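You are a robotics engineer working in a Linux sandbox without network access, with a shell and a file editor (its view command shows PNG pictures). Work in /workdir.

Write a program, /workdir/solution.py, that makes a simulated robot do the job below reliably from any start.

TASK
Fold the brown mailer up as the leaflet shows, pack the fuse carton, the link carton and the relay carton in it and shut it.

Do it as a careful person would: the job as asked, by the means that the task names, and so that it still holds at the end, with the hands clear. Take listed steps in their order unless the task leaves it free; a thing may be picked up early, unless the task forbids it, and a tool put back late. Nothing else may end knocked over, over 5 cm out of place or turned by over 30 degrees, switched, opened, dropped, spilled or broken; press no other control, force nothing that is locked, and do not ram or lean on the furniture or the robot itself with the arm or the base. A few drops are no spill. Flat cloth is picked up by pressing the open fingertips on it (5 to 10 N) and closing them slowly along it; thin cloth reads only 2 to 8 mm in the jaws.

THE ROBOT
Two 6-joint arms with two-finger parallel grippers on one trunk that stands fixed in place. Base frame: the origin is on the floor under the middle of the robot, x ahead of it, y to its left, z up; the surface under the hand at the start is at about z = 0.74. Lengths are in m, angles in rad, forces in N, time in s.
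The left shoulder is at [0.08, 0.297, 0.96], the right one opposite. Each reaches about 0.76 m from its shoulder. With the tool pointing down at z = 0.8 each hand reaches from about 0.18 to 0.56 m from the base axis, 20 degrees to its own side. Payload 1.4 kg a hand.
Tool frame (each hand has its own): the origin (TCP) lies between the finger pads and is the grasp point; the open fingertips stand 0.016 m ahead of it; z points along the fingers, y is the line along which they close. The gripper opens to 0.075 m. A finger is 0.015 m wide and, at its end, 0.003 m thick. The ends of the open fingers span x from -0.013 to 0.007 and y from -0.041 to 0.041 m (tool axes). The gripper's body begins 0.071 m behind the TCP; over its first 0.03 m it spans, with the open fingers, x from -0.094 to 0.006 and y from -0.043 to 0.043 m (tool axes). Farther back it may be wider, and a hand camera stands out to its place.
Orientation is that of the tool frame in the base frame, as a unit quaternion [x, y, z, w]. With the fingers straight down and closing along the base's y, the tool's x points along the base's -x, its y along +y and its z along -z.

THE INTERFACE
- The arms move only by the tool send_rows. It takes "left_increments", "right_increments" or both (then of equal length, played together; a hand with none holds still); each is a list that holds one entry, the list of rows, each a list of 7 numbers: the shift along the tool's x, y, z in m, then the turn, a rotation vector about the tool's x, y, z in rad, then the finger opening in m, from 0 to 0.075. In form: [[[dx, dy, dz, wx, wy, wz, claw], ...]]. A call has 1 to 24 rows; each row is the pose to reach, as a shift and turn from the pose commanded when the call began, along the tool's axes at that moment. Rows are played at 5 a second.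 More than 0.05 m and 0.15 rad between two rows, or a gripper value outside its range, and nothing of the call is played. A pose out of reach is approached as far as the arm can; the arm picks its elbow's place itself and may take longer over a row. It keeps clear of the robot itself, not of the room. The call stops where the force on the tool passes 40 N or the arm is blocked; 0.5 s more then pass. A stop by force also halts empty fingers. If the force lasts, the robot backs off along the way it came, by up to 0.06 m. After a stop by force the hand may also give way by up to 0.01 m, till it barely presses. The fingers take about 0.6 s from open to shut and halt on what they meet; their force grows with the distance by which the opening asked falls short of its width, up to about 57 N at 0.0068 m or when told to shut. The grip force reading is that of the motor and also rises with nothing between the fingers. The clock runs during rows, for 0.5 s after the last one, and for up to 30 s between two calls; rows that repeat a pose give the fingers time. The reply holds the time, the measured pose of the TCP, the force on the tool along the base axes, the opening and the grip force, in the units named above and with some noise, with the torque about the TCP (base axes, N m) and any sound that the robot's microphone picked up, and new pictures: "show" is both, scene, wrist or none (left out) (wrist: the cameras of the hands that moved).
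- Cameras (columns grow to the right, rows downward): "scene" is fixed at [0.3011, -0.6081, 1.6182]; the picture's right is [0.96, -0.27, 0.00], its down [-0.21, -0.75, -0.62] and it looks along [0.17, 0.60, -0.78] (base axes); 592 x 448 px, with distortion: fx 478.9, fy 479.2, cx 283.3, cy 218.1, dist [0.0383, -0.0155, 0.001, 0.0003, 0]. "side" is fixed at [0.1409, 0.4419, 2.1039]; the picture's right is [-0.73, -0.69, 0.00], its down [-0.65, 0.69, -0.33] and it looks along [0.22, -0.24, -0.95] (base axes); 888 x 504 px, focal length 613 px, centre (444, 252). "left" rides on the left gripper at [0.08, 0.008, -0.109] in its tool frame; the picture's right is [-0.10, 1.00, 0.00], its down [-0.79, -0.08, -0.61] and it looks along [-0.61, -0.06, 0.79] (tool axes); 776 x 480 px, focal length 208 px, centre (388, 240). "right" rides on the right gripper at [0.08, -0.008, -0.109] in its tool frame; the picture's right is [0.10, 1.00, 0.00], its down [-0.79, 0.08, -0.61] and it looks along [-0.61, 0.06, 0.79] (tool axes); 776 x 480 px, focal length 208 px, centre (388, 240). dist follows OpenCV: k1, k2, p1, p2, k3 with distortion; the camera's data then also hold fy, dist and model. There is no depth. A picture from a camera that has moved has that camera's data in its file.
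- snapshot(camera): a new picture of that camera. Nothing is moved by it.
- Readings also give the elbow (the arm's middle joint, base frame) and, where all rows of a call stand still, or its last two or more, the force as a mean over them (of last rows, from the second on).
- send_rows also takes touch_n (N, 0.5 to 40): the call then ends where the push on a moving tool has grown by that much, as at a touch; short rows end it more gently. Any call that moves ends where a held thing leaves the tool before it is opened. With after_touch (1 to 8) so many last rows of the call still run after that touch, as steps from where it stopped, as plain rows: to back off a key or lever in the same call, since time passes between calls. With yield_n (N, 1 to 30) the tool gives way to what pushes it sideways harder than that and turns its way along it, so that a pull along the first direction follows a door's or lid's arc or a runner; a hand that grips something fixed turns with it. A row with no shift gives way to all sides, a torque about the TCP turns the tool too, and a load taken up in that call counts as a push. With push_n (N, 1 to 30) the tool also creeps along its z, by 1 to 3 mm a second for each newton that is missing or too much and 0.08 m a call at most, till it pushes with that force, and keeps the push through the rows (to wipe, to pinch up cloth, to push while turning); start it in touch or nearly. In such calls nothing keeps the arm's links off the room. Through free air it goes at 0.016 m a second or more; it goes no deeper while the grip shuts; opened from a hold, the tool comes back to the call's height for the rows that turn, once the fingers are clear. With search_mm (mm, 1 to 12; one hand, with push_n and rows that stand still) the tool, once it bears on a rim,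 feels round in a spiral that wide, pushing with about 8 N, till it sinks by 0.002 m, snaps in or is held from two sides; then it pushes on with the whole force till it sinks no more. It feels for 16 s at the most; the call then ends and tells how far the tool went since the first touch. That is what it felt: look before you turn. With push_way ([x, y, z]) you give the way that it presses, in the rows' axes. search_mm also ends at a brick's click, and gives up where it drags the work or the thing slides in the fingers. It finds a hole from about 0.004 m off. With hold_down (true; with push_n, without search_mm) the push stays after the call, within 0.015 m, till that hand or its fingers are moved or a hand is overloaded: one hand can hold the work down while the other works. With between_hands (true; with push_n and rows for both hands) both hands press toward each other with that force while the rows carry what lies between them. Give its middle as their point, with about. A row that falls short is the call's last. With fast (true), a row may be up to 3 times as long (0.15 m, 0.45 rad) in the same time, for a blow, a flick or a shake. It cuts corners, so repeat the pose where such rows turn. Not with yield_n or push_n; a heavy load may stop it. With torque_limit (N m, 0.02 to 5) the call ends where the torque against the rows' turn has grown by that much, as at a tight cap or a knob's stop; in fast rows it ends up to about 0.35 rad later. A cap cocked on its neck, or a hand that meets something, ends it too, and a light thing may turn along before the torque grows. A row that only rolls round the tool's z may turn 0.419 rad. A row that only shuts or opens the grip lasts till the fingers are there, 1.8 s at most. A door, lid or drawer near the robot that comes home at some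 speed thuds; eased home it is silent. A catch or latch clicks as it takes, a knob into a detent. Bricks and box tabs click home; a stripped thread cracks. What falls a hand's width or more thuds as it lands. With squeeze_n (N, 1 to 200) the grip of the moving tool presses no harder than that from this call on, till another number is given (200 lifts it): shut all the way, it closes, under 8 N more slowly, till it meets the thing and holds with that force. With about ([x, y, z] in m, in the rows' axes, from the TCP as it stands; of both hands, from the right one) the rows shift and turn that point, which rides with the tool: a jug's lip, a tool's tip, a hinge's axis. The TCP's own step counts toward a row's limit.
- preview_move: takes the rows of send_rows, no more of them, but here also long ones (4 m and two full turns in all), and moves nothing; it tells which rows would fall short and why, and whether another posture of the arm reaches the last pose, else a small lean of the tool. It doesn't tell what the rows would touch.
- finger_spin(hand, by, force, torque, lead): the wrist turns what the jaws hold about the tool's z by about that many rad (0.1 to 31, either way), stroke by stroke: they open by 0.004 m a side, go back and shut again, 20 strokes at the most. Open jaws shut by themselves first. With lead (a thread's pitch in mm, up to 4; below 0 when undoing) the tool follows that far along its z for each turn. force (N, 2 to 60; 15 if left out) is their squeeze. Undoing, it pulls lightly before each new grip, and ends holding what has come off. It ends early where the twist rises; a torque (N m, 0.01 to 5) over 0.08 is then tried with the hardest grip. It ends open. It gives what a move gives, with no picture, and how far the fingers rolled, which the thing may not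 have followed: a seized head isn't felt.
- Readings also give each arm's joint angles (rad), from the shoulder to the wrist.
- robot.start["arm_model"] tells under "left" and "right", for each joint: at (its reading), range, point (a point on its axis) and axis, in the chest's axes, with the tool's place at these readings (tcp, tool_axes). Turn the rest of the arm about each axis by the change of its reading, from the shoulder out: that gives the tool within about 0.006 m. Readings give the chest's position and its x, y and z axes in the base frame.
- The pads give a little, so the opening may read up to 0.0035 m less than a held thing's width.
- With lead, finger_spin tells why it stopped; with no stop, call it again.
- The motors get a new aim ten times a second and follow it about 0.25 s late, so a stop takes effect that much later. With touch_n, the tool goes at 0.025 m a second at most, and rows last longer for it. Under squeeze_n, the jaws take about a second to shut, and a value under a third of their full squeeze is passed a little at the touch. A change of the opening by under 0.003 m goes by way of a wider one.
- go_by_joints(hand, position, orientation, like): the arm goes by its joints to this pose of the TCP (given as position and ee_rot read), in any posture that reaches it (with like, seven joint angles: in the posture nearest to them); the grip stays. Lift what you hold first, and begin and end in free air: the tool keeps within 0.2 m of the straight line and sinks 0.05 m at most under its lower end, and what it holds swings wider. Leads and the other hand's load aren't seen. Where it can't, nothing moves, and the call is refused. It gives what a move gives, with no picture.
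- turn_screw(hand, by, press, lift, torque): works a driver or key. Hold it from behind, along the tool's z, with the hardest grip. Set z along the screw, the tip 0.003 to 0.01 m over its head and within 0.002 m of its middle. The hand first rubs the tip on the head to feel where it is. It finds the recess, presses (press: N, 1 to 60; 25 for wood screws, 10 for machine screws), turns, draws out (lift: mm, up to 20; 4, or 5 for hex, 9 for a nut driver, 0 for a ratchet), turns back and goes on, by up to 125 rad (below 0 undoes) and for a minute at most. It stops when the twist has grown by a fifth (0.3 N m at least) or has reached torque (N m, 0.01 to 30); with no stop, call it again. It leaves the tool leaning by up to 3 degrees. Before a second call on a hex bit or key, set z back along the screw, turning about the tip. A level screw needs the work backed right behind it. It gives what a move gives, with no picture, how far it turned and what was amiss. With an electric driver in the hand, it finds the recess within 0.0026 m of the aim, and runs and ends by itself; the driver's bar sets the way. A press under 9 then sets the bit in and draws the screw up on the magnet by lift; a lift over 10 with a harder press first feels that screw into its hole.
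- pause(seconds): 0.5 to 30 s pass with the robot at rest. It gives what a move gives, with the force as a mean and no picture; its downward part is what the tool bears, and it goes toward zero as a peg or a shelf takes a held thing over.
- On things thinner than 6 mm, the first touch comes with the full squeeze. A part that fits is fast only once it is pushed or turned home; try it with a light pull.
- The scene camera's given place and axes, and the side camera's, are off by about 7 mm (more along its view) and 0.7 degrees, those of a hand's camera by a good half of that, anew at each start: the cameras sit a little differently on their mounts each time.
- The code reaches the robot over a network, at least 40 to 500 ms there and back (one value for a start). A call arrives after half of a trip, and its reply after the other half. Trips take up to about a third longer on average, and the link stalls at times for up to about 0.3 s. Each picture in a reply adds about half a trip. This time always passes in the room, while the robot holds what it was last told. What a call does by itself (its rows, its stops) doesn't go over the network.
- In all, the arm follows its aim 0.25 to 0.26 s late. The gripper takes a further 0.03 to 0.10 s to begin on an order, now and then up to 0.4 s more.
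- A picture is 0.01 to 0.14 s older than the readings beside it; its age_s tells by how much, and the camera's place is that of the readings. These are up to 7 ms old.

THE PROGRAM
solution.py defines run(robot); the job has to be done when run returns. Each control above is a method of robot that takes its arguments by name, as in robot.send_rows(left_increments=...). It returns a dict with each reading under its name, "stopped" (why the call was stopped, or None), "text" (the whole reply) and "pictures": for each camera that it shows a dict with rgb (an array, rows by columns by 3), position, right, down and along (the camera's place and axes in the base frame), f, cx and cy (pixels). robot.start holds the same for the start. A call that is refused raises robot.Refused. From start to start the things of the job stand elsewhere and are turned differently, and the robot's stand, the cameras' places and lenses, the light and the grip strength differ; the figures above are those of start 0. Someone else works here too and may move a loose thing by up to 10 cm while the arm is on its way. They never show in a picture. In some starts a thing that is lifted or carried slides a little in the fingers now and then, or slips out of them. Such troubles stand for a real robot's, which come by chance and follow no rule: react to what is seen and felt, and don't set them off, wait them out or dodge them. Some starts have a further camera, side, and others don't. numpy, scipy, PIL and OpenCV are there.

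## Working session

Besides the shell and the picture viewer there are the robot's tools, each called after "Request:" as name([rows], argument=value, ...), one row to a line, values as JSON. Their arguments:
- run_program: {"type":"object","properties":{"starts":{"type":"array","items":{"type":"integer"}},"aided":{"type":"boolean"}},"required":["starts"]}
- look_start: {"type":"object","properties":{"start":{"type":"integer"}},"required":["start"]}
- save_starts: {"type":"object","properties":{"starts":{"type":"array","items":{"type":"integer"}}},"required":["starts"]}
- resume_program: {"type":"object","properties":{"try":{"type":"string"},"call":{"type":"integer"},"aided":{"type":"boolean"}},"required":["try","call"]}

Start 0 reads:
clock: 0.0
left_position: [0.3061, 0.2498, 0.9515]
left_ee_rot: [0.002, 1.0, 0.0, 0.001]
left_ft_force: [-1.5, -0.7, -0.1]
left_moment: [0.0, -0.02, -0.01]
left_finger_gap: 0.0751
left_gripper_force: 0.0
left_joint angles: [0.171, 0.089, 0.0, 1.845, 1.206, 1.571, 0.168]
left_elbow: [0.1035, 0.2943, 1.223]
right_position: [0.2709, -0.0335, 0.952]
right_ee_rot: [-0.001, 1.0, -0.004, 0.0]
right_ft_force: [-1.5, -0.2, -1.6]
right_moment: [0.01, -0.02, -0.01]
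right_finger_gap: 0.075
right_gripper_force: 0.1
right_joint angles: [0.81, 0.38, 0.0, 1.482, 1.285, 1.576, 0.808]
right_elbow: [0.1425, -0.2157, 1.2048]
chest position: [-0.0, 0.0, 0.9599]
chest axes: [[1.0, -0.0004, 0.0], [0.0004, 1.0, 0.0], [0.0, 0.0, 1.0]]
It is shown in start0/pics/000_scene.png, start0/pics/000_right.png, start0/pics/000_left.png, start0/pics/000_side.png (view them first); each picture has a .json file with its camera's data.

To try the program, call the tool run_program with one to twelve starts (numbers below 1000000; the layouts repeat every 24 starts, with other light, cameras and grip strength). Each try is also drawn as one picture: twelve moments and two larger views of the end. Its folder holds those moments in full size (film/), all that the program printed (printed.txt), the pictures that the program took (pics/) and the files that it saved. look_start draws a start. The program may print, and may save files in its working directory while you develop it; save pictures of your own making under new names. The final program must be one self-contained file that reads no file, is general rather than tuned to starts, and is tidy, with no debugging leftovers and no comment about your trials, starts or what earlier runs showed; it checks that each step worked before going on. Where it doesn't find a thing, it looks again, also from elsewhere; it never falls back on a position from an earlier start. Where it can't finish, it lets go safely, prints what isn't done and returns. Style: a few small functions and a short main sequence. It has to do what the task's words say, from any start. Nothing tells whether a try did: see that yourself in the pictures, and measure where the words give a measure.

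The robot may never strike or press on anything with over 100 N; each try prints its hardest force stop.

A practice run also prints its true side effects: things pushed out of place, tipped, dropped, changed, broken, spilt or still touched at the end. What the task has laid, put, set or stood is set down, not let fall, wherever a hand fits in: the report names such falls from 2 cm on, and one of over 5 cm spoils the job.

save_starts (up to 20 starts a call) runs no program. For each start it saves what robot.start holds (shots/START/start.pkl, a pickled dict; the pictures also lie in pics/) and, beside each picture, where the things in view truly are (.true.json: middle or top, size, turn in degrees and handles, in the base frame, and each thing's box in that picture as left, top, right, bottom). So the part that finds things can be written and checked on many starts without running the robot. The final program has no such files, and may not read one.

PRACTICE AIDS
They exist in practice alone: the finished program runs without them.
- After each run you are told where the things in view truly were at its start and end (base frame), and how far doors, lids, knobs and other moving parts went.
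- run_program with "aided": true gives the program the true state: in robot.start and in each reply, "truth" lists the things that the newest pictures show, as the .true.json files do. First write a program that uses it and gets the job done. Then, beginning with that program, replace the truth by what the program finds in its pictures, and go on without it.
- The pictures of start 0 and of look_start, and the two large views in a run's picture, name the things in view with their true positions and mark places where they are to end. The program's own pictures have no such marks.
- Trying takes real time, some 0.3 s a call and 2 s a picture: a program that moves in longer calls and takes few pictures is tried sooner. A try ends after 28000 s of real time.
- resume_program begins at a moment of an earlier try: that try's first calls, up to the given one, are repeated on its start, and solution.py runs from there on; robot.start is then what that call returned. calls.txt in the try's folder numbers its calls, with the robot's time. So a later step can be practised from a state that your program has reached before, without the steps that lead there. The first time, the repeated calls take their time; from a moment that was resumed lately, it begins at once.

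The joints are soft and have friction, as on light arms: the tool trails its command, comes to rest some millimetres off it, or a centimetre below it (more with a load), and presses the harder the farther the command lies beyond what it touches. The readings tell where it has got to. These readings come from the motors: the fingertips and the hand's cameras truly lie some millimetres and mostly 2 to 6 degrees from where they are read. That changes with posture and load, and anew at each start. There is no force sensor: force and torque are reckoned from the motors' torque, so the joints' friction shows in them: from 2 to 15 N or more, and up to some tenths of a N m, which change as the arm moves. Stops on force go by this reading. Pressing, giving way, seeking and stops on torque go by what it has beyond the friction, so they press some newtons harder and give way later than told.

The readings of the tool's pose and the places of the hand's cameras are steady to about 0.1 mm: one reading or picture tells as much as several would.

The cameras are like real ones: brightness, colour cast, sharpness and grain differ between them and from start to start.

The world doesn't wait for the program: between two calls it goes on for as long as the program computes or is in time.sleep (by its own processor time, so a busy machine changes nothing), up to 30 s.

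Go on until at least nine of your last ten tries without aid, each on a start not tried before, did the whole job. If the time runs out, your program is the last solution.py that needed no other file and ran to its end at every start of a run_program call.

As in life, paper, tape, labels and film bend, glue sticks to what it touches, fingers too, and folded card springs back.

```bash
cd /workdir; ls -laR . | head -50; cat start0/pics/*.json; nproc; free -g
```

```text
.:
total 16
drwxr-xr-x  4 agent agent 4096 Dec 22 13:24 .
drwxr-xr-x 22 root  root  4096 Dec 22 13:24 ..
drwxr-xr-x  2 agent agent 4096 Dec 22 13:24 pics
drwxr-xr-x  3 agent agent 4096 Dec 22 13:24 start0

./pics:
total 8
drwxr-xr-x 2 agent agent 4096 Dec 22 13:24 .
drwxr-xr-x 4 agent agent 4096 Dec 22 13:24 ..

./start0:
total 12
drwxr-xr-x 3 agent agent 4096 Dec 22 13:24 .
drwxr-xr-x 4 agent agent 4096 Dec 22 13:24 ..
drwxr-xr-x 2 agent agent 4096 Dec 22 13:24 pics

./start0/pics:
total 1812
drwxr-xr-x 2 agent agent   4096 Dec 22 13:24 .
drwxr-xr-x 3 agent agent   4096 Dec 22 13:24 ..
-rw-r--r-- 1 agent agent    199 Jan  1  1970 000_left.json
-rw-r--r-- 1 agent agent 447334 Jan  1  1970 000_left.png
-rw-r--r-- 1 agent agent    199 Jan  1  1970 000_right.json
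-rw-r--r-- 1 agent agent 418967 Jan  1  1970 000_right.png
-rw-r--r-- 1 agent agent    275 Jan  1  1970 000_scene.json
-rw-r--r-- 1 agent agent 360916 Jan  1  1970 000_scene.png
-rw-r--r-- 1 agent agent    199 Jan  1  1970 000_side.json
-rw-r--r-- 1 agent agent 589991 Jan  1  1970 000_side.png
{"position": [0.2261, 0.2583, 1.0608], "right": [0.1013, 0.9948, 0.0005], "down": [0.7862, -0.0804, 0.6128], "along": [0.6097, -0.0617, -0.7903], "f": 208.2, "cx": 388.0, "cy": 240.0, "age_s": 0.026}{"position": [0.1914, -0.0397, 1.061], "right": [-0.0985, 0.9951, -0.0059], "down": [0.7871, 0.0815, 0.6113], "along": [0.6088, 0.0556, -0.7914], "f": 208.2, "cx": 388.0, "cy": 240.0, "age_s": 0.035}{"position": [0.3011, -0.6081, 1.6182], "right": [0.9628, -0.2703, 0.0], "down": [-0.2117, -0.7542, -0.6216], "along": [0.168, 0.5985, -0.7833], "f": 478.9, "cx": 283.3, "cy": 218.1, "fy": 479.2, "dist": [0.0383, -0.0155, 0.001, 0.0003, 0], "model": "radial", "age_s": 0.035}{"position": [0.1409, 0.4419, 2.1039], "right": [-0.7268, -0.6869, 0.0], "down": [-0.6494, 0.6871, -0.3258], "along": [0.2238, -0.2368, -0.9454], "f": 612.8, "cx": 444.0, "cy": 252.0, "age_s": 0.053}2
               total        used        free      shared  buff/cache   available
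Mem:               3           0           3           0           0           3
Swap:              0           0           0
```

View /workdir/start0/pics/000_scene.png

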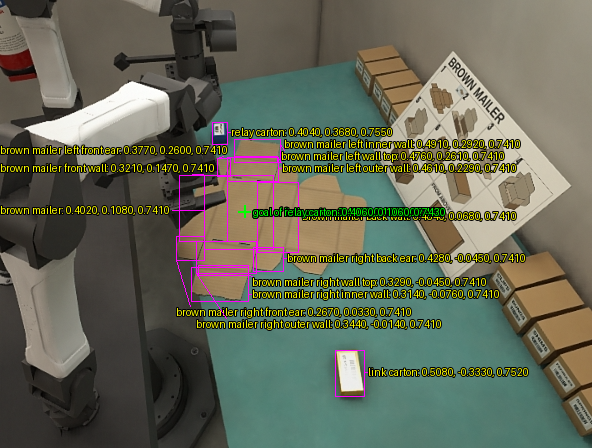

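View /workdir/start0/pics/000_right.png

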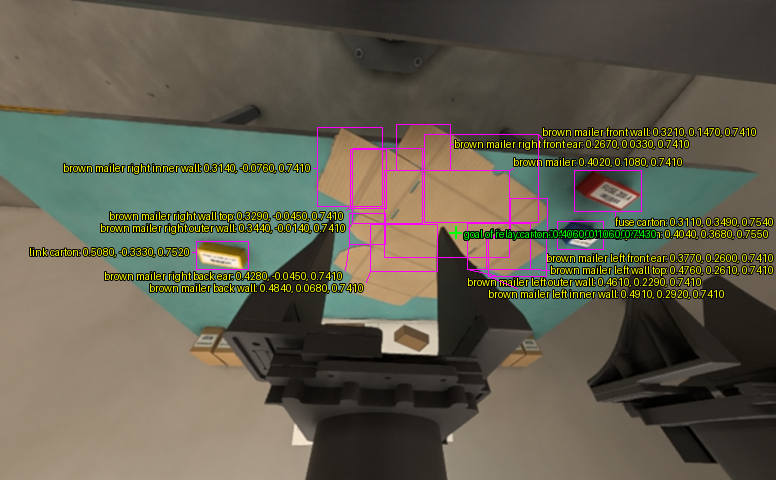

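View /workdir/start0/pics/000_left.png

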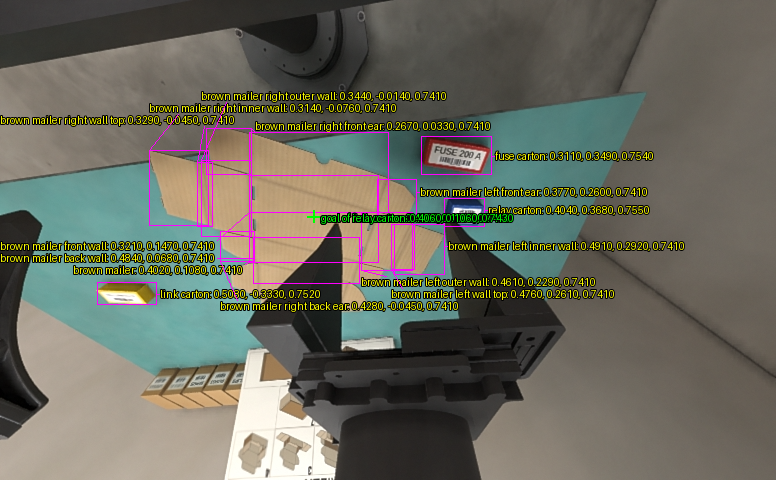

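View /workdir/start0/pics/000_side.png

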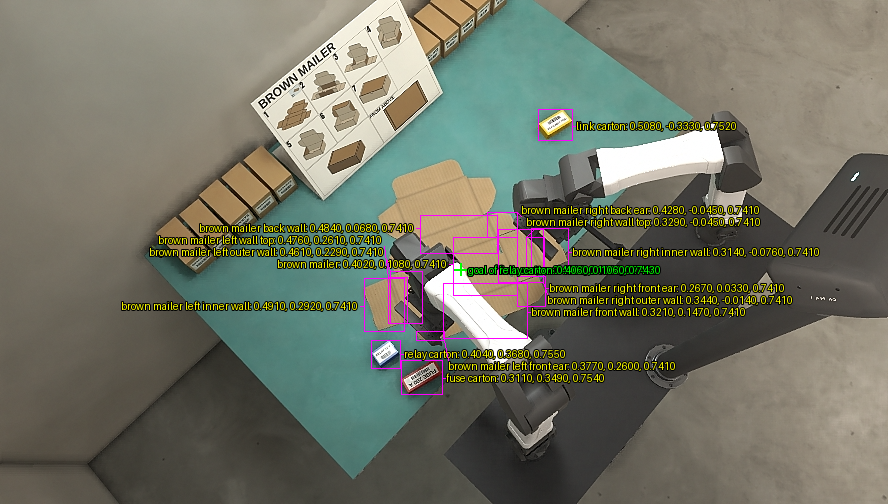

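Request:
save_starts(starts=[0,1,2,3,4,5,6,7,8,9,10,11])

```text
shots/0: start.pkl, pics/000_scene.true.json, pics/000_right.true.json, pics/000_left.true.json, pics/000_side.true.json
shots/1: start.pkl, pics/000_scene.true.json, pics/000_right.true.json, pics/000_left.true.json, pics/000_side.true.json
shots/2: start.pkl, pics/000_scene.true.json, pics/000_right.true.json, pics/000_left.true.json, pics/000_side.true.json
shots/3: start.pkl, pics/000_scene.true.json, pics/000_right.true.json, pics/000_left.true.json, pics/000_side.true.json
shots/4: start.pkl, pics/000_scene.true.json, pics/000_right.true.json, pics/000_left.true.json, pics/000_side.true.json
shots/5: start.pkl, pics/000_scene.true.json, pics/000_right.true.json, pics/000_left.true.json, pics/000_side.true.json
shots/6: start.pkl, pics/000_scene.true.json, pics/000_right.true.json, pics/000_left.true.json, pics/000_side.true.json
shots/7: start.pkl, pics/000_scene.true.json, pics/000_right.true.json, pics/000_left.true.json, pics/000_side.true.json
shots/8: start.pkl, pics/000_scene.true.json, pics/000_right.true.json, pics/000_left.true.json, pics/000_side.true.json
shots/9: start.pkl, pics/000_scene.true.json, pics/000_right.true.json, pics/000_left.true.json, pics/000_side.true.json
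shots/10: start.pkl, pics/000_scene.true.json, pics/000_right.true.json, pics/000_left.true.json, pics/000_side.true.json
shots/11: start.pkl, pics/000_scene.true.json, pics/000_right.true.json, pics/000_left.true.json, pics/000_side.true.json
```

Request:
save_starts(starts=[12,13,14,15,16,17,18,19,20,21,22,23])

```text
shots/12: start.pkl, pics/000_scene.true.json, pics/000_right.true.json, pics/000_left.true.json, pics/000_side.true.json
shots/13: start.pkl, pics/000_scene.true.json, pics/000_right.true.json, pics/000_left.true.json, pics/000_side.true.json
shots/14: start.pkl, pics/000_scene.true.json, pics/000_right.true.json, pics/000_left.true.json, pics/000_side.true.json
shots/15: start.pkl, pics/000_scene.true.json, pics/000_right.true.json, pics/000_left.true.json, pics/000_side.true.json
shots/16: start.pkl, pics/000_scene.true.json, pics/000_right.true.json, pics/000_left.true.json, pics/000_side.true.json
shots/17: start.pkl, pics/000_scene.true.json, pics/000_right.true.json, pics/000_left.true.json, pics/000_side.true.json
shots/18: start.pkl, pics/000_scene.true.json, pics/000_right.true.json, pics/000_left.true.json, pics/000_side.true.json
shots/19: start.pkl, pics/000_scene.true.json, pics/000_right.true.json, pics/000_left.true.json, pics/000_side.true.json
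shots/20: start.pkl, pics/000_scene.true.json, pics/000_right.true.json, pics/000_left.true.json, pics/000_side.true.json
shots/21: start.pkl, pics/000_scene.true.json, pics/000_right.true.json, pics/000_left.true.json, pics/000_side.true.json
shots/22: start.pkl, pics/000_scene.true.json, pics/000_right.true.json, pics/000_left.true.json, pics/000_side.true.json
shots/23: start.pkl, pics/000_scene.true.json, pics/000_right.true.json, pics/000_left.true.json, pics/000_side.true.json
```

```bash
cd /workdir; ls -la shots/0 shots/0/pics; python3 -c "
import json
for c in ['scene','side','left']:
    d=json.load(open(f'shots/0/pics/000_{c}.true.json'))
    print(c, type(d))
    if isinstance(d,dict):
        for k,v in d.items(): print(k,v)
    else:
        for v in d: print(v)
"
python3 -c "
import pickle
d=pickle.load(open('shots/0/start.pkl','rb'))
for k,v in d.items():
    if k!='pictures': print(k,':',v)
for k,v in d['pictures'].items():
    print(k,{a:(b if a!='rgb' else b.shape) for a,b in v.items()})
"; pip list 2>/dev/null; python3 --version
```

```text
shots/0:
total 4288
drwxr-xr-x  3 agent agent    4096 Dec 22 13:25 .
drwxr-xr-x 26 agent agent    4096 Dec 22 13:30 ..
drwxr-xr-x  2 agent agent    4096 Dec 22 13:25 pics
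-rw-r--r--  1 agent agent 4378347 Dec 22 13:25 start.pkl

shots/0/pics:
total 1780
drwxr-xr-x 2 agent agent   4096 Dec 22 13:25 .
drwxr-xr-x 3 agent agent   4096 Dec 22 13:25 ..
-rw-r--r-- 1 agent agent    199 Jan  1  1970 000_left.json
-rw-r--r-- 1 agent agent 435284 Jan  1  1970 000_left.png
-rw-r--r-- 1 agent agent   3402 Jan  1  1970 000_left.true.json
-rw-r--r-- 1 agent agent    199 Jan  1  1970 000_right.json
-rw-r--r-- 1 agent agent 410425 Jan  1  1970 000_right.png
-rw-r--r-- 1 agent agent   3403 Jan  1  1970 000_right.true.json
-rw-r--r-- 1 agent agent    275 Jan  1  1970 000_scene.json
-rw-r--r-- 1 agent agent 343870 Jan  1  1970 000_scene.png
-rw-r--r-- 1 agent agent   3374 Jan  1  1970 000_scene.true.json
-rw-r--r-- 1 agent agent    199 Jan  1  1970 000_side.json
-rw-r--r-- 1 agent agent 584112 Jan  1  1970 000_side.png
-rw-r--r-- 1 agent agent   3403 Jan  1  1970 000_side.true.json
scene <class 'dict'>
time_s 0.0
things [{'name': 'brown mailer', 'centre': [0.402, 0.108, 0.741], 'size': [0.206, 0.118, 0.003], 'yaw': -116.0, 'tilt': 0, 'foot_top_z': [0.74, 0.743], 'box': [204, 175, 273, 249]}, {'name': 'fuse carton', 'centre': [0.311, 0.349, 0.754], 'size': [0.085, 0.034, 0.028], 'yaw': 74.0, 'tilt': 0, 'foot_top_z': [0.74, 0.768]}, {'name': 'brown mailer inside', 'top': [0.406, 0.106, 0.743], 'size': [0.162, 0.091], 'yaw': -116.0}, {'name': 'link carton', 'centre': [0.508, -0.333, 0.752], 'size': [0.075, 0.04, 0.024], 'yaw': 77.0, 'tilt': 0, 'foot_top_z': [0.74, 0.764], 'box': [335, 350, 364, 396]}, {'name': 'relay carton', 'centre': [0.404, 0.368, 0.755], 'size': [0.05, 0.036, 0.03], 'yaw': -100.0, 'tilt': 0, 'foot_top_z': [0.74, 0.77], 'box': [212, 122, 227, 144]}, {'name': 'brown mailer right front ear', 'centre': [0.267, 0.033, 0.741], 'handles': [[0.262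, 0.012, 0.741]], 'moves': 'turns', 'axis': [-0.9, 0.43, 0.0], 'pivot': [0.277, 0.057, 0.741], 'now': -0.0, 'shut_open': [90.0, 0.0], 'box': [176, 236, 204, 260]}, {'name': 'brown mailer right wall top', 'centre': [0.329, -0.045, 0.741], 'moves': 'turns', 'axis': [-0.9, 0.43, 0.0], 'pivot': [0.33, -0.042, 0.741], 'now': 0.0, 'shut_open': [90.0, 0.0], 'box': [198, 265, 248, 275]}, {'name': 'brown mailer left front ear', 'centre': [0.377, 0.26, 0.741], 'handles': [[0.389, 0.277, 0.741]], 'moves': 'turns', 'axis': [0.9, -0.43, 0.0], 'pivot': [0.363, 0.237, 0.741], 'now': -0.0, 'shut_open': [90.0, 0.0], 'box': [217, 158, 230, 176]}, {'name': 'brown mailer right inner wall', 'centre': [0.314, -0.076, 0.741], 'handles': [[0.304, -0.097, 0.741]], 'moves': 'turns', 'axis': [-0.9, 0.43, 0.0], 'pivot': [0.327, -0.048, 0.741], 'now': 0.0, 'shut_open': [90.0, 0.0], 'box': [191, 267, 248, 301]}, {'name': 'brown mailer right outer wall', 'centre': [0.344, -0.014, 0.741], 'moves': 'turns', 'axis': [-0.9, 0.43, 0.0], 'pivot': [0.358, 0.015, 0.741], 'now': -0.0, 'shut_open': [90.0, 0.0], 'box': [196, 241, 256, 273]}, {'name': 'brown mailer front wall', 'centre': [0.321, 0.147, 0.741], 'moves': 'turns', 'axis': [0.43, 0.9, 0.0], 'pivot': [0.349, 0.133, 0.741], 'now': 0.0, 'shut_open': [90.0, 0.0], 'box': [179, 175, 227, 241]}, {'name': 'brown mailer left outer wall', 'centre': [0.461, 0.229, 0.741], 'moves': 'turns', 'axis': [0.9, -0.43, 0.0], 'pivot': [0.447, 0.201, 0.741], 'now': -0.0, 'shut_open': [90.0, 0.0], 'box': [227, 157, 278, 181]}, {'name': 'brown mailer right back ear', 'centre': [0.428, -0.045, 0.741], 'handles': [[0.415, -0.062, 0.741]], 'moves': 'turns', 'axis': [-0.9, 0.43, 0.0], 'pivot': [0.441, -0.022, 0.741], 'now': 0.0, 'shut_open': [90.0, 0.0], 'box': [253, 247, 283,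 271]}, {'name': 'brown mailer left wall top', 'centre': [0.476, 0.261, 0.741], 'moves': 'turns', 'axis': [0.9, -0.43, 0.0], 'pivot': [0.475, 0.258, 0.741], 'now': 0.0, 'shut_open': [90.0, 0.0], 'box': [234, 156, 277, 162]}, {'name': 'brown mailer left inner wall', 'centre': [0.491, 0.292, 0.741], 'handles': [[0.501, 0.313, 0.741]], 'moves': 'turns', 'axis': [0.9, -0.43, 0.0], 'pivot': [0.477, 0.264, 0.741], 'now': 0.0, 'shut_open': [90.0, 0.0], 'box': [234, 139, 280, 162]}, {'name': 'brown mailer back wall', 'centre': [0.484, 0.068, 0.741], 'moves': 'turns', 'axis': [-0.43, -0.9, 0.0], 'pivot': [0.456, 0.082, 0.741], 'now': -0.0, 'shut_open': [90.0, 0.0], 'box': [257, 182, 298, 252]}]
side <class 'dict'>
time_s 0.0
things [{'name': 'brown mailer', 'centre': [0.402, 0.108, 0.741], 'size': [0.206, 0.118, 0.003], 'yaw': -116.0, 'tilt': 0, 'foot_top_z': [0.74, 0.743], 'box': [453, 237, 517, 295]}, {'name': 'fuse carton', 'centre': [0.311, 0.349, 0.754], 'size': [0.085, 0.034, 0.028], 'yaw': 74.0, 'tilt': 0, 'foot_top_z': [0.74, 0.768], 'box': [401, 360, 442, 394]}, {'name': 'brown mailer inside', 'top': [0.406, 0.106, 0.743], 'size': [0.162, 0.091], 'yaw': -116.0}, {'name': 'link carton', 'centre': [0.508, -0.333, 0.752], 'size': [0.075, 0.04, 0.024], 'yaw': 77.0, 'tilt': 0, 'foot_top_z': [0.74, 0.764], 'box': [538, 109, 572, 140]}, {'name': 'relay carton', 'centre': [0.404, 0.368, 0.755], 'size': [0.05, 0.036, 0.03], 'yaw': -100.0, 'tilt': 0, 'foot_top_z': [0.74, 0.77], 'box': [371, 340, 400, 368]}, {'name': 'brown mailer right front ear', 'centre': [0.267, 0.033, 0.741], 'handles': [[0.262, 0.012, 0.741]], 'moves': 'turns', 'axis': [-0.9, 0.43, 0.0], 'pivot': [0.277, 0.057, 0.741], 'now': -0.0, 'shut_open': [90.0, 0.0], 'box': [517, 276, 545, 306]}, {'name': 'brown mailer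 right wall top', 'centre': [0.329, -0.045, 0.741], 'moves': 'turns', 'axis': [-0.9, 0.43, 0.0], 'pivot': [0.33, -0.042, 0.741], 'now': 0.0, 'shut_open': [90.0, 0.0], 'box': [526, 237, 544, 272]}, {'name': 'brown mailer left front ear', 'centre': [0.377, 0.26, 0.741], 'handles': [[0.389, 0.277, 0.741]], 'moves': 'turns', 'axis': [0.9, -0.43, 0.0], 'pivot': [0.363, 0.237, 0.741], 'now': -0.0, 'shut_open': [90.0, 0.0], 'box': [416, 331, 444, 340]}, {'name': 'brown mailer right inner wall', 'centre': [0.314, -0.076, 0.741], 'handles': [[0.304, -0.097, 0.741]], 'moves': 'turns', 'axis': [-0.9, 0.43, 0.0], 'pivot': [0.327, -0.048, 0.741], 'now': 0.0, 'shut_open': [90.0, 0.0], 'box': [531, 228, 568, 271]}, {'name': 'brown mailer right outer wall', 'centre': [0.344, -0.014, 0.741], 'moves': 'turns', 'axis': [-0.9, 0.43, 0.0], 'pivot': [0.358, 0.015, 0.741], 'now': -0.0, 'shut_open': [90.0, 0.0], 'box': [498, 229, 543, 282]}, {'name': 'brown mailer front wall', 'centre': [0.321, 0.147, 0.741], 'moves': 'turns', 'axis': [0.43, 0.9, 0.0], 'pivot': [0.349, 0.133, 0.741], 'now': 0.0, 'shut_open': [90.0, 0.0], 'box': [443, 283, 527, 338]}, {'name': 'brown mailer left outer wall', 'centre': [0.461, 0.229, 0.741], 'moves': 'turns', 'axis': [0.9, -0.43, 0.0], 'pivot': [0.447, 0.201, 0.741], 'now': -0.0, 'shut_open': [90.0, 0.0], 'box': [390, 271, 422, 323]}, {'name': 'brown mailer right back ear', 'centre': [0.428, -0.045, 0.741], 'handles': [[0.415, -0.062, 0.741]], 'moves': 'turns', 'axis': [-0.9, 0.43, 0.0], 'pivot': [0.441, -0.022, 0.741], 'now': 0.0, 'shut_open': [90.0, 0.0], 'box': [487, 212, 517, 237]}, {'name': 'brown mailer left wall top', 'centre': [0.476, 0.261, 0.741], 'moves': 'turns', 'axis': [0.9, -0.43, 0.0], 'pivot': [0.475, 0.258, 0.741], 'now': 0.0, 'shut_open': [90.0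, 0.0], 'box': [388, 277, 407, 323]}, {'name': 'brown mailer left inner wall', 'centre': [0.491, 0.292, 0.741], 'handles': [[0.501, 0.313, 0.741]], 'moves': 'turns', 'axis': [0.9, -0.43, 0.0], 'pivot': [0.477, 0.264, 0.741], 'now': 0.0, 'shut_open': [90.0, 0.0], 'box': [364, 278, 404, 331]}, {'name': 'brown mailer back wall', 'centre': [0.484, 0.068, 0.741], 'moves': 'turns', 'axis': [-0.43, -0.9, 0.0], 'pivot': [0.456, 0.082, 0.741], 'now': -0.0, 'shut_open': [90.0, 0.0], 'box': [420, 215, 497, 253]}]
left <class 'dict'>
time_s 0.0
things [{'name': 'brown mailer', 'centre': [0.402, 0.108, 0.741], 'size': [0.206, 0.118, 0.003], 'yaw': -116.0, 'tilt': 0, 'foot_top_z': [0.74, 0.743], 'box': [249, 175, 378, 262]}, {'name': 'fuse carton', 'centre': [0.311, 0.349, 0.754], 'size': [0.085, 0.034, 0.028], 'yaw': 74.0, 'tilt': 0, 'foot_top_z': [0.74, 0.768], 'box': [421, 136, 491, 174]}, {'name': 'brown mailer inside', 'top': [0.406, 0.106, 0.743], 'size': [0.162, 0.091], 'yaw': -116.0}, {'name': 'link carton', 'centre': [0.508, -0.333, 0.752], 'size': [0.075, 0.04, 0.024], 'yaw': 77.0, 'tilt': 0, 'foot_top_z': [0.74, 0.764], 'box': [97, 282, 156, 304]}, {'name': 'relay carton', 'centre': [0.404, 0.368, 0.755], 'size': [0.05, 0.036, 0.03], 'yaw': -100.0, 'tilt': 0, 'foot_top_z': [0.74, 0.77], 'box': [444, 198, 484, 226]}, {'name': 'brown mailer right front ear', 'centre': [0.267, 0.033, 0.741], 'handles': [[0.262, 0.012, 0.741]], 'moves': 'turns', 'axis': [-0.9, 0.43, 0.0], 'pivot': [0.277, 0.057, 0.741], 'now': -0.0, 'shut_open': [90.0, 0.0], 'box': [206, 128, 251, 174]}, {'name': 'brown mailer right wall top', 'centre': [0.329, -0.045, 0.741], 'moves': 'turns', 'axis': [-0.9, 0.43, 0.0], 'pivot': [0.33, -0.042, 0.741], 'now': 0.0, 'shut_open': [90.0, 0.0], 'box': [197, 162, 212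, 226]}, {'name': 'brown mailer left front ear', 'centre': [0.377, 0.26, 0.741], 'handles': [[0.389, 0.277, 0.741]], 'moves': 'turns', 'axis': [0.9, -0.43, 0.0], 'pivot': [0.363, 0.237, 0.741], 'now': -0.0, 'shut_open': [90.0, 0.0], 'box': [377, 179, 416, 219]}, {'name': 'brown mailer right inner wall', 'centre': [0.314, -0.076, 0.741], 'handles': [[0.304, -0.097, 0.741]], 'moves': 'turns', 'axis': [-0.9, 0.43, 0.0], 'pivot': [0.327, -0.048, 0.741], 'now': 0.0, 'shut_open': [90.0, 0.0], 'box': [149, 150, 208, 225]}, {'name': 'brown mailer right outer wall', 'centre': [0.344, -0.014, 0.741], 'moves': 'turns', 'axis': [-0.9, 0.43, 0.0], 'pivot': [0.358, 0.015, 0.741], 'now': -0.0, 'shut_open': [90.0, 0.0], 'box': [201, 160, 251, 236]}, {'name': 'brown mailer front wall', 'centre': [0.321, 0.147, 0.741], 'moves': 'turns', 'axis': [0.43, 0.9, 0.0], 'pivot': [0.349, 0.133, 0.741], 'now': 0.0, 'shut_open': [90.0, 0.0], 'box': [249, 132, 388, 212]}, {'name': 'brown mailer left outer wall', 'centre': [0.461, 0.229, 0.741], 'moves': 'turns', 'axis': [0.9, -0.43, 0.0], 'pivot': [0.447, 0.201, 0.741], 'now': -0.0, 'shut_open': [90.0, 0.0], 'box': [361, 212, 412, 270]}, {'name': 'brown mailer right back ear', 'centre': [0.428, -0.045, 0.741], 'handles': [[0.415, -0.062, 0.741]], 'moves': 'turns', 'axis': [-0.9, 0.43, 0.0], 'pivot': [0.441, -0.022, 0.741], 'now': 0.0, 'shut_open': [90.0, 0.0], 'box': [220, 231, 254, 261]}, {'name': 'brown mailer left wall top', 'centre': [0.476, 0.261, 0.741], 'moves': 'turns', 'axis': [0.9, -0.43, 0.0], 'pivot': [0.475, 0.258, 0.741], 'now': 0.0, 'shut_open': [90.0, 0.0], 'box': [391, 224, 414, 269]}, {'name': 'brown mailer left inner wall', 'centre': [0.491, 0.292, 0.741], 'handles': [[0.501, 0.313, 0.741]], 'moves': 'turns', 'axis': [0.9, -0.43, 0.0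], 'pivot': [0.477, 0.264, 0.741], 'now': 0.0, 'shut_open': [90.0, 0.0], 'box': [394, 224, 444, 274]}, {'name': 'brown mailer back wall', 'centre': [0.484, 0.068, 0.741], 'moves': 'turns', 'axis': [-0.43, -0.9, 0.0], 'pivot': [0.456, 0.082, 0.741], 'now': -0.0, 'shut_open': [90.0, 0.0], 'box': [253, 237, 359, 283]}]
stopped : None
text : clock: 0.0
left_position: [0.3061, 0.2498, 0.9515]
left_ee_rot: [0.002, 1.0, 0.0, 0.001]
left_ft_force: [-1.5, -0.7, -0.1]
left_moment: [0.0, -0.02, -0.01]
left_finger_gap: 0.0751
left_gripper_force: 0.0
left_joint angles: [0.171, 0.089, 0.0, 1.845, 1.206, 1.571, 0.168]
left_elbow: [0.1035, 0.2943, 1.223]
right_position: [0.2709, -0.0335, 0.952]
right_ee_rot: [-0.001, 1.0, -0.004, 0.0]
right_ft_force: [-1.5, -0.2, -1.6]
right_moment: [0.01, -0.02, -0.01]
right_finger_gap: 0.075
right_gripper_force: 0.1
right_joint angles: [0.81, 0.38, 0.0, 1.482, 1.285, 1.576, 0.808]
right_elbow: [0.1425, -0.2157, 1.2048]
chest position: [-0.0, 0.0, 0.9599]
chest axes: [[1.0, -0.0004, 0.0], [0.0004, 1.0, 0.0], [0.0, 0.0, 1.0]]
clock : 0.0
left_position : [0.3061, 0.2498, 0.9515]
left_ee_rot : [0.002, 1.0, 0.0, 0.001]
left_ft_force : [-1.5, -0.7, -0.1]
left_moment : [0.0, -0.02, -0.01]
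left_finger_gap : 0.0751
left_gripper_force : 0.0
left_joint angles : [0.171, 0.089, 0.0, 1.845, 1.206, 1.571, 0.168]
left_elbow : [0.1035, 0.2943, 1.223]
right_position : [0.2709, -0.0335, 0.952]
right_ee_rot : [-0.001, 1.0, -0.004, 0.0]
right_ft_force : [-1.5, -0.2, -1.6]
right_moment : [0.01, -0.02, -0.01]
right_finger_gap : 0.075
right_gripper_force : 0.1
right_joint angles : [0.81, 0.38, 0.0, 1.482, 1.285, 1.576, 0.808]
right_elbow : [0.1425, -0.2157, 1.2048]
chest position : [-0.0, 0.0, 0.9599]
chest axes : [[1.0, -0.0004, 0.0], [0.0004, 1.0, 0.0], [0.0, 0.0, 1.0]]
arm_model : {'left': {'at': [0.17034, 0.08971, 0.0, 1.84464, 1.20585, 1.57097, 0.16773], 'range': [[-2.58309, 3.01942], [-1.53589, 2.05949], [0.0, 0.0], [0.03491, 3.05433], [-1.53589, 1.53589], [0.03491, 3.10669], [-2.05949, 2.05949]], 'point': [[0.06, 0.3, -0.0409], [0.0797, 0.2966, 0.0], [0.0797, 0.2966, 0.0], [0.103, 0.2926, 0.2629], [0.3497, 0.2501, 0.2319], [0.3887, 0.2434, 0.1579], [0.3499, 0.2501, 0.1226]], 'axis': [[0.0, 0.0, -1.0], [0.1696, 0.9855, 0.0], [0.0, 0.0, 0.0], [0.1696, 0.9855, 0.0], [0.1696, 0.9855, 0.0], [0.9855, -0.1696, 0.0013], [-0.0013, 0.0001, 1.0]], 'slides': [False, False, False, False, False, False, False], 'tcp': [0.306, 0.2502, -0.0085], 'tool_axes': [[-1.0, 0.0026, -0.0013], [0.0026, 1.0, -0.0001], [0.0013, -0.0001, -1.0]]}, 'right': {'at': [0.80983, 0.38083, 0.0, 1.48091, 1.28439, 1.57533, 0.80791], 'range': [[-2.58309, 3.01942], [-1.53589, 2.05949], [0.0, 0.0], [0.03491, 3.05433], [-1.53589, 1.53589], [0.03491, 3.10669], [-2.05949, 2.05949]], 'point': [[0.06, -0.3, -0.0409], [0.0738, -0.2855, 0.0], [0.0738, -0.2855, 0.0], [0.1414, -0.2144, 0.2451], [0.3152, -0.032, 0.2323], [0.3422, -0.0037, 0.1581], [0.315, -0.0325, 0.123]], 'axis': [[0.0, 0.0, 1.0], [-0.7242, 0.6896, 0.0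], [0.0, 0.0, 0.0], [-0.7242, 0.6896, 0.0], [-0.7242, 0.6896, 0.0], [-0.6896, -0.7242, 0.0045], [0.0002, -0.0064, -1.0]], 'slides': [False, False, False, False, False, False, False], 'tcp': [0.271, -0.0334, -0.008], 'tool_axes': [[-1.0, -0.0019, -0.0002], [-0.0019, 1.0, -0.0064], [0.0002, -0.0064, -1.0]]}}
scene {'position': array([ 0.3011, -0.6081,  1.6182]), 'right': array([ 0.9628, -0.2703,  0.    ]), 'down': array([-0.2117, -0.7542, -0.6216]), 'along': array([ 0.168 ,  0.5985, -0.7833]), 'f': 478.9, 'cx': 283.3, 'cy': 218.1, 'fy': 479.2, 'dist': array([ 0.0383, -0.0155,  0.001 ,  0.0003,  0.    ]), 'model': 'radial', 'age_s': 0.035, 'rgb': (448, 592, 3)}
right {'position': array([ 0.1914, -0.0397,  1.061 ]), 'right': array([-0.0985,  0.9951, -0.0059]), 'down': array([0.7871, 0.0815, 0.6113]), 'along': array([ 0.6088,  0.0556, -0.7914]), 'f': 208.2, 'cx': 388.0, 'cy': 240.0, 'age_s': 0.035, 'rgb': (480, 776, 3)}
left {'position': array([0.2261, 0.2583, 1.0608]), 'right': array([1.013e-01, 9.948e-01, 5.000e-04]), 'down': array([ 0.7862, -0.0804,  0.6128]), 'along': array([ 0.6097, -0.0617, -0.7903]), 'f': 208.2, 'cx': 388.0, 'cy': 240.0, 'age_s': 0.026, 'rgb': (480, 776, 3)}
side {'position': array([0.1409, 0.4419, 2.1039]), 'right': array([-0.7268, -0.6869,  0.    ]), 'down': array([-0.6494,  0.6871, -0.3258]), 'along': array([ 0.2238, -0.2368, -0.9454]), 'f': 612.8, 'cx': 444.0, 'cy': 252.0, 'age_s': 0.053, 'rgb': (504, 888, 3)}
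Python 3.13.15
```

```bash
cd /workdir; cat > /tmp/ls.py <<'E'
import json,glob,pickle
for s in range(24):
    T={}
    for f in glob.glob(f'shots/{s}/pics/*.true.json'):
        for t in json.load(open(f))['things']: T[t['name']]=t
    d=pickle.load(open(f'shots/{s}/start.pkl','rb'))
    print(s, list(d['pictures']), 'scene',d['pictures']['scene']['position'],d['pictures']['scene']['rgb'].shape, d['pictures']['scene']['f'],d['pictures']['left']['rgb'].shape,d['pictures']['left']['f'],'chest',d['chest position'])
    print('   L',d['left_position'],'R',d['right_position'])
    for n in T:
        if 'size' in T[n]:
            t=T[n]; print('     ',n,t.get('centre',t.get('top')),t['size'],t['yaw'])
    print('     ',[n[13:] for n in T if 'size' not in T[n]].__len__())
E
python3 /tmp/ls.py; python3 -c "
import importlib
for m in ['numpy','scipy','cv2','PIL','mujoco','matplotlib','torch','sklearn','numba']:
    try: print(m, importlib.import_module(m).__version__)
    except Exception as e: print(m,'no')
"; which gcc g++ cc
```

```text
0 ['scene', 'right', 'left', 'side'] scene [ 0.3011 -0.6081  1.6182] (448, 592, 3) 478.9 (480, 776, 3) 208.2 chest [-0.0, 0.0, 0.9599]
   L [0.3061, 0.2498, 0.9515] R [0.2709, -0.0335, 0.952]
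      brown mailer [0.402, 0.108, 0.741] [0.206, 0.118, 0.003] -116.0
      fuse carton [0.311, 0.349, 0.754] [0.085, 0.034, 0.028] 74.0
      brown mailer inside [0.406, 0.106, 0.743] [0.162, 0.091] -116.0
      link carton [0.508, -0.333, 0.752] [0.075, 0.04, 0.024] 77.0
      relay carton [0.404, 0.368, 0.755] [0.05, 0.036, 0.03] -100.0
      11
1 ['scene', 'right', 'left', 'side'] scene [-0.0181 -1.2307  1.749 ] (448, 592, 3) 620.1 (480, 776, 3) 208.2 chest [0.0, -0.0, 0.9601]
   L [0.3067, 0.2472, 0.952] R [0.2681, -0.0563, 0.9516]
      brown mailer [0.408, 0.05, 0.741] [0.206, 0.118, 0.003] -85.0
      fuse carton [0.682, 0.345, 0.754] [0.085, 0.034, 0.028] 134.0
      brown mailer inside [0.412, 0.051, 0.743] [0.162, 0.091] -85.0
      link carton [0.565, -0.184, 0.752] [0.075, 0.04, 0.024] 76.0
      relay carton [0.396, 0.428, 0.755] [0.05, 0.036, 0.03] -178.0
      11
2 ['scene', 'right', 'left', 'side'] scene [ 0.0226 -0.6777  1.352 ] (448, 592, 3) 509.9 (480, 776, 3) 208.2 chest [0.0002, -0.0001, 0.9599]
   L [0.3098, 0.1262, 0.9529] R [0.3413, -0.1986, 0.9528]
      brown mailer [0.465, -0.159, 0.741] [0.206, 0.118, 0.003] 36.0
      fuse carton [0.461, 0.355, 0.754] [0.085, 0.034, 0.028] 167.0
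      brown mailer inside [0.463, -0.156, 0.743] [0.162, 0.091] 36.0
      link carton [0.507, -0.381, 0.752] [0.075, 0.04, 0.024] 100.0
      relay carton [0.352, 0.233, 0.755] [0.05, 0.036, 0.03] 105.0
      11
3 ['scene', 'right', 'left', 'side'] scene [ 0.2568 -0.7971  1.5424] (448, 592, 3) 406.1 (480, 776, 3) 208.2 chest [-0.0001, -0.0001, 0.96]
   L [0.3258, 0.0724, 0.9528] R [0.3335, -0.2116, 0.9528]
      brown mailer [0.526, -0.142, 0.741] [0.206, 0.118, 0.003] 86.0
      fuse carton [0.387, 0.174, 0.754] [0.085, 0.034, 0.028] 133.0
      brown mailer inside [0.522, -0.141, 0.743] [0.162, 0.091] 86.0
      link carton [0.449, -0.539, 0.752] [0.075, 0.04, 0.024] -143.0
      relay carton [0.591, 0.246, 0.755] [0.05, 0.036, 0.03] 27.0
      11
4 ['scene', 'right', 'left', 'side'] scene [ 0.0841 -0.7788  1.9157] (448, 592, 3) 620.1 (480, 776, 3) 208.2 chest [0.0001, 0.0002, 0.9601]
   L [0.3523, 0.1802, 0.9528] R [0.3077, -0.1298, 0.9795]
      brown mailer [0.526, -0.055, 0.741] [0.206, 0.118, 0.003] 145.0
      fuse carton [0.503, 0.199, 0.754] [0.085, 0.034, 0.028] -69.0
      brown mailer inside [0.524, -0.058, 0.743] [0.162, 0.091] 145.0
      link carton [0.604, -0.403, 0.752] [0.075, 0.04, 0.024] 178.0
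      relay carton [0.351, 0.305, 0.755] [0.05, 0.036, 0.03] -78.0
      11
5 ['scene', 'right', 'left', 'side'] scene [ 0.2073 -0.8031  1.7352] (448, 592, 3) 620.1 (480, 776, 3) 208.2 chest [0.0001, -0.0001, 0.96]
   L [0.334, 0.2726, 0.9527] R [0.2687, -0.0528, 0.9528]
      brown mailer [0.525, 0.057, 0.741] [0.206, 0.118, 0.003] 75.0
      fuse carton [0.427, 0.364, 0.754] [0.085, 0.034, 0.028] 167.0
      brown mailer inside [0.522, 0.058, 0.743] [0.162, 0.091] 75.0
      link carton [0.402, -0.235, 0.752] [0.075, 0.04, 0.024] -168.0
      relay carton [0.574, 0.366, 0.755] [0.05, 0.036, 0.03] -50.0
      11
6 ['scene', 'right', 'left', 'side'] scene [0.1458 0.7869 1.373 ] (448, 592, 3) 594.2 (480, 776, 3) 208.2 chest [-0.0002, 0.0, 0.9599]
   L [0.2745, 0.2824, 0.996] R [0.2705, -0.0412, 0.9527]
      brown mailer [0.479, 0.099, 0.741] [0.206, 0.118, 0.003] -147.0
      fuse carton [0.374, 0.313, 0.754] [0.085, 0.034, 0.028] -170.0
      brown mailer inside [0.481, 0.095, 0.743] [0.162, 0.091] -147.0
      link carton [0.296, -0.139, 0.752] [0.075, 0.04, 0.024] 170.0
      relay carton [0.62, 0.388, 0.755] [0.05, 0.036, 0.03] -73.0
      11
7 ['scene', 'right', 'left', 'side'] scene [0.7807 0.3899 1.6416] (448, 592, 3) 563.6 (480, 776, 3) 208.2 chest [0.0, 0.0, 0.96]
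   L [0.3199, 0.0957, 0.9528] R [0.3505, -0.1835, 0.9527]
      brown mailer [0.374, -0.05, 0.741] [0.206, 0.118, 0.003] -87.0
      fuse carton [0.298, 0.295, 0.754] [0.085, 0.034, 0.028] -63.0
      brown mailer inside [0.378, -0.05, 0.743] [0.162, 0.091] -87.0
      link carton [0.342, -0.398, 0.752] [0.075, 0.04, 0.024] 152.0
      relay carton [0.579, 0.19, 0.755] [0.05, 0.036, 0.03] 87.0
      11
8 ['scene', 'right', 'left', 'side'] scene [0.0353 0.9581 1.5161] (448, 592, 3) 620.1 (480, 776, 3) 208.2 chest [0.0001, 0.0001, 0.96]
   L [0.3045, 0.1384, 1.0148] R [0.2884, -0.1688, 0.9927]
      brown mailer [0.417, -0.091, 0.741] [0.206, 0.118, 0.003] -111.0
      fuse carton [0.49, 0.317, 0.754] [0.085, 0.034, 0.028] 81.0
      brown mailer inside [0.421, -0.093, 0.743] [0.162, 0.091] -111.0
      link carton [0.429, -0.424, 0.752] [0.075, 0.04, 0.024] 53.0
      relay carton [0.385, 0.239, 0.755] [0.05, 0.036, 0.03] -139.0
      11
9 ['scene', 'right', 'left', 'side'] scene [ 0.0536 -1.3103  1.7073] (448, 592, 3) 620.1 (480, 776, 3) 208.2 chest [-0.0001, 0.0, 0.9601]
   L [0.3165, 0.5348, 0.9517] R [0.3092, -0.1263, 0.9528]
      brown mailer [0.512, -0.004, 0.741] [0.206, 0.118, 0.003] 155.0
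      fuse carton [0.562, 0.26, 0.754] [0.085, 0.034, 0.028] -122.0
      brown mailer inside [0.51, -0.007, 0.743] [0.162, 0.091] 155.0
      link carton [0.574, -0.313, 0.752] [0.075, 0.04, 0.024] 36.0
      relay carton [0.39, 0.201, 0.755] [0.05, 0.036, 0.03] 35.0
      11
10 ['scene', 'right', 'left', 'side'] scene [0.3107 0.5441 1.5318] (448, 592, 3) 531.7 (480, 776, 3) 208.2 chest [0.0001, 0.0, 0.9599]
   L [0.267, 0.057, 0.9744] R [0.3287, -0.218, 1.0026]
      brown mailer [0.446, -0.085, 0.741] [0.206, 0.118, 0.003] -64.0
      fuse carton [0.38, 0.196, 0.754] [0.085, 0.034, 0.028] 23.0
      brown mailer inside [0.449, -0.084, 0.743] [0.162, 0.091] -64.0
      link carton [0.479, -0.504, 0.752] [0.075, 0.04, 0.024] -21.0
      relay carton [0.515, 0.193, 0.755] [0.05, 0.036, 0.03] -168.0
      11
11 ['scene', 'right', 'left', 'side'] scene [ 0.2223 -1.0683  1.5249] (448, 592, 3) 620.1 (480, 776, 3) 208.2 chest [-0.0, -0.0003, 0.9599]
   L [0.3612, 0.1591, 0.953] R [0.3201, -0.0955, 0.9532]
      brown mailer [0.48, 0.016, 0.741] [0.206, 0.118, 0.003] 171.0
      fuse carton [0.378, 0.247, 0.754] [0.085, 0.034, 0.028] 160.0
      brown mailer inside [0.48, 0.012, 0.743] [0.162, 0.091] 171.0
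      link carton [0.46, -0.346, 0.752] [0.075, 0.04, 0.024] -41.0
      relay carton [0.433, 0.361, 0.755] [0.05, 0.036, 0.03] -155.0
      11
12 ['scene', 'right', 'left', 'side'] scene [-0.0755  1.1161  2.081 ] (448, 592, 3) 620.1 (480, 776, 3) 208.2 chest [-0.0001, 0.0, 0.9601]
   L [0.284, 0.2753, 0.9947] R [0.2726, -0.0197, 0.9529]
      brown mailer [0.436, 0.108, 0.741] [0.206, 0.118, 0.003] -101.0
      fuse carton [0.345, 0.354, 0.754] [0.085, 0.034, 0.028] 87.0
      brown mailer inside [0.44, 0.107, 0.743] [0.162, 0.091] -101.0
      link carton [0.379, -0.37, 0.752] [0.075, 0.04, 0.024] 142.0
      relay carton [0.463, 0.406, 0.755] [0.05, 0.036, 0.03] 71.0
      11
13 ['scene', 'right', 'left', 'side'] scene [0.1128 0.8226 1.3953] (448, 592, 3) 591.2 (480, 776, 3) 208.2 chest [0.0001, 0.0001, 0.9599]
   L [0.2939, 0.2645, 1.023] R [0.2732, -0.0047, 0.9785]
      brown mailer [0.398, 0.113, 0.741] [0.206, 0.118, 0.003] -85.0
      fuse carton [0.595, 0.364, 0.754] [0.085, 0.034, 0.028] -16.0
      brown mailer inside [0.402, 0.114, 0.743] [0.162, 0.091] -85.0
      link carton [0.633, -0.24, 0.752] [0.075, 0.04, 0.024] 17.0
      relay carton [0.402, 0.469, 0.755] [0.05, 0.036, 0.03] 174.0
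      11
14 ['scene', 'right', 'left', 'side'] scene [ 0.2134 -0.6792  1.9147] (448, 592, 3) 620.1 (480, 776, 3) 208.2 chest [-0.0001, -0.0001, 0.96]
   L [0.3236, 0.2269, 0.9527] R [0.3213, -0.0906, 0.9532]
      brown mailer [0.501, 0.076, 0.741] [0.206, 0.118, 0.003] -140.0
      fuse carton [0.525, 0.351, 0.754] [0.085, 0.034, 0.028] 120.0
      brown mailer inside [0.504, 0.073, 0.743] [0.162, 0.091] -140.0
      link carton [0.508, -0.279, 0.752] [0.075, 0.04, 0.024] 6.0
      relay carton [0.385, 0.35, 0.755] [0.05, 0.036, 0.03] 154.0
      11
15 ['scene', 'right', 'left', 'side'] scene [ 0.8323 -0.4418  1.6115] (448, 592, 3) 426.0 (480, 776, 3) 208.2 chest [0.0001, 0.0001, 0.9601]
   L [0.3531, 0.176, 0.9527] R [0.3198, -0.0971, 0.9527]
      brown mailer [0.423, 0.02, 0.741] [0.206, 0.118, 0.003] -111.0
      fuse carton [0.499, 0.366, 0.754] [0.085, 0.034, 0.028] -9.0
      brown mailer inside [0.426, 0.018, 0.743] [0.162, 0.091] -111.0
      link carton [0.555, -0.35, 0.752] [0.075, 0.04, 0.024] -63.0
      relay carton [0.373, 0.314, 0.755] [0.05, 0.036, 0.03] 166.0
      11
16 ['scene', 'right', 'left', 'side'] scene [0.0309 1.0278 1.5847] (448, 592, 3) 620.1 (480, 776, 3) 208.2 chest [-0.0, 0.0001, 0.96]
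   L [0.2967, 0.1525, 1.0003] R [0.2584, -0.0885, 1.007]
      brown mailer [0.498, 0.042, 0.741] [0.206, 0.118, 0.003] -170.0
      fuse carton [0.388, 0.233, 0.754] [0.085, 0.034, 0.028] 81.0
      brown mailer inside [0.498, 0.038, 0.743] [0.162, 0.091] -170.0
      link carton [0.457, -0.372, 0.752] [0.075, 0.04, 0.024] 45.0
      relay carton [0.432, 0.413, 0.755] [0.05, 0.036, 0.03] -38.0
      11
17 ['scene', 'right', 'left', 'side'] scene [0.7885 0.4601 1.6534] (448, 592, 3) 482.1 (480, 776, 3) 208.2 chest [-0.0001, 0.0, 0.96]
   L [0.3185, 0.1029, 0.9525] R [0.3126, -0.1177, 0.9976]
      brown mailer [0.487, -0.147, 0.741] [0.206, 0.118, 0.003] 5.0
      fuse carton [0.501, 0.359, 0.754] [0.085, 0.034, 0.028] 173.0
      brown mailer inside [0.486, -0.143, 0.743] [0.162, 0.091] 5.0
      link carton [0.475, -0.357, 0.752] [0.075, 0.04, 0.024] -128.0
      relay carton [0.356, 0.346, 0.755] [0.05, 0.036, 0.03] -126.0
      11
18 ['scene', 'right', 'left', 'side'] scene [ 0.6945 -0.5083  1.595 ] (448, 592, 3) 479.2 (480, 776, 3) 208.2 chest [-0.0001, -0.0001, 0.9601]
   L [0.2591, 0.4654, 1.0112] R [0.3102, -0.1219, 0.9522]
      brown mailer [0.409, -0.043, 0.741] [0.206, 0.118, 0.003] -93.0
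      fuse carton [0.433, 0.261, 0.754] [0.085, 0.034, 0.028] -68.0
      brown mailer inside [0.413, -0.043, 0.743] [0.162, 0.091] -93.0
      link carton [0.328, -0.363, 0.752] [0.075, 0.04, 0.024] -79.0
      relay carton [0.325, 0.262, 0.755] [0.05, 0.036, 0.03] -172.0
      11
19 ['scene', 'right', 'left', 'side'] scene [0.1733 0.8317 1.4005] (448, 592, 3) 583.2 (480, 776, 3) 208.2 chest [0.0, -0.0, 0.9601]
   L [0.3172, 0.2347, 0.9886] R [0.2728, -0.0252, 0.952]
      brown mailer [0.429, 0.076, 0.741] [0.206, 0.118, 0.003] -76.0
      fuse carton [0.302, 0.408, 0.754] [0.085, 0.034, 0.028] -177.0
      brown mailer inside [0.433, 0.076, 0.743] [0.162, 0.091] -76.0
      link carton [0.359, -0.314, 0.752] [0.075, 0.04, 0.024] -162.0
      relay carton [0.505, 0.317, 0.755] [0.05, 0.036, 0.03] 155.0
      11
20 ['scene', 'right', 'left', 'side'] scene [0.0535 0.819  1.6171] (448, 592, 3) 620.1 (480, 776, 3) 208.2 chest [0.0001, -0.0001, 0.9602]
   L [0.273, 0.0178, 0.9525] R [0.2844, -0.274, 0.9525]
      brown mailer [0.455, -0.161, 0.741] [0.206, 0.118, 0.003] -51.0
      fuse carton [0.423, 0.071, 0.754] [0.085, 0.034, 0.028] -82.0
      brown mailer inside [0.458, -0.158, 0.743] [0.162, 0.091] -51.0
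      link carton [0.355, -0.493, 0.752] [0.075, 0.04, 0.024] 85.0
      relay carton [0.409, 0.203, 0.755] [0.05, 0.036, 0.03] -111.0
      11
21 ['scene', 'right', 'left', 'side'] scene [0.8577 0.6569 1.4195] (448, 592, 3) 454.4 (480, 776, 3) 208.2 chest [-0.0, -0.0, 0.9598]
   L [0.268, 0.4546, 0.9893] R [0.307, -0.1312, 0.9528]
      brown mailer [0.485, -0.091, 0.741] [0.206, 0.118, 0.003] -122.0
      fuse carton [0.35, 0.235, 0.754] [0.085, 0.034, 0.028] -156.0
      brown mailer inside [0.489, -0.093, 0.743] [0.162, 0.091] -122.0
      link carton [0.509, -0.382, 0.752] [0.075, 0.04, 0.024] 3.0
      relay carton [0.456, 0.3, 0.755] [0.05, 0.036, 0.03] -86.0
      11
22 ['scene', 'right', 'left', 'side'] scene [0.2777 0.7215 1.6145] (448, 592, 3) 559.8 (480, 776, 3) 208.2 chest [-0.0, 0.0, 0.96]
   L [0.2156, 0.5082, 1.0256] R [0.2689, -0.047, 0.9518]
      brown mailer [0.454, 0.046, 0.741] [0.206, 0.118, 0.003] -89.0
      fuse carton [0.479, 0.416, 0.754] [0.085, 0.034, 0.028] -91.0
      brown mailer inside [0.458, 0.046, 0.743] [0.162, 0.091] -89.0
      link carton [0.613, -0.283, 0.752] [0.075, 0.04, 0.024] -21.0
      relay carton [0.624, 0.507, 0.755] [0.05, 0.036, 0.03] 13.0
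      11
23 ['scene', 'right', 'left', 'side'] scene [0.2797 0.6587 1.633 ] (448, 592, 3) 620.1 (480, 776, 3) 208.2 chest [0.0, 0.0001, 0.9601]
   L [0.2998, 0.5565, 0.9521] R [0.3229, -0.085, 0.9518]
      brown mailer [0.429, 0.007, 0.741] [0.206, 0.118, 0.003] -96.0
      fuse carton [0.483, 0.275, 0.754] [0.085, 0.034, 0.028] -171.0
      brown mailer inside [0.433, 0.007, 0.743] [0.162, 0.091] -96.0
      link carton [0.554, -0.25, 0.752] [0.075, 0.04, 0.024] -48.0
      relay carton [0.579, 0.296, 0.755] [0.05, 0.036, 0.03] 110.0
      11
numpy 2.3.5
scipy 1.16.1
cv2 4.12.0
PIL 12.3.0
mujoco 3.10.0
matplotlib no
torch no
sklearn no
numba nowhich: no gcc in (/usr/local/sbin:/usr/local/bin:/usr/sbin:/usr/bin:/sbin:/bin)
which: no g++ in (/usr/local/sbin:/usr/local/bin:/usr/sbin:/usr/bin:/sbin:/bin)
which: no cc in (/usr/local/sbin:/usr/local/bin:/usr/sbin:/usr/bin:/sbin:/bin)
```

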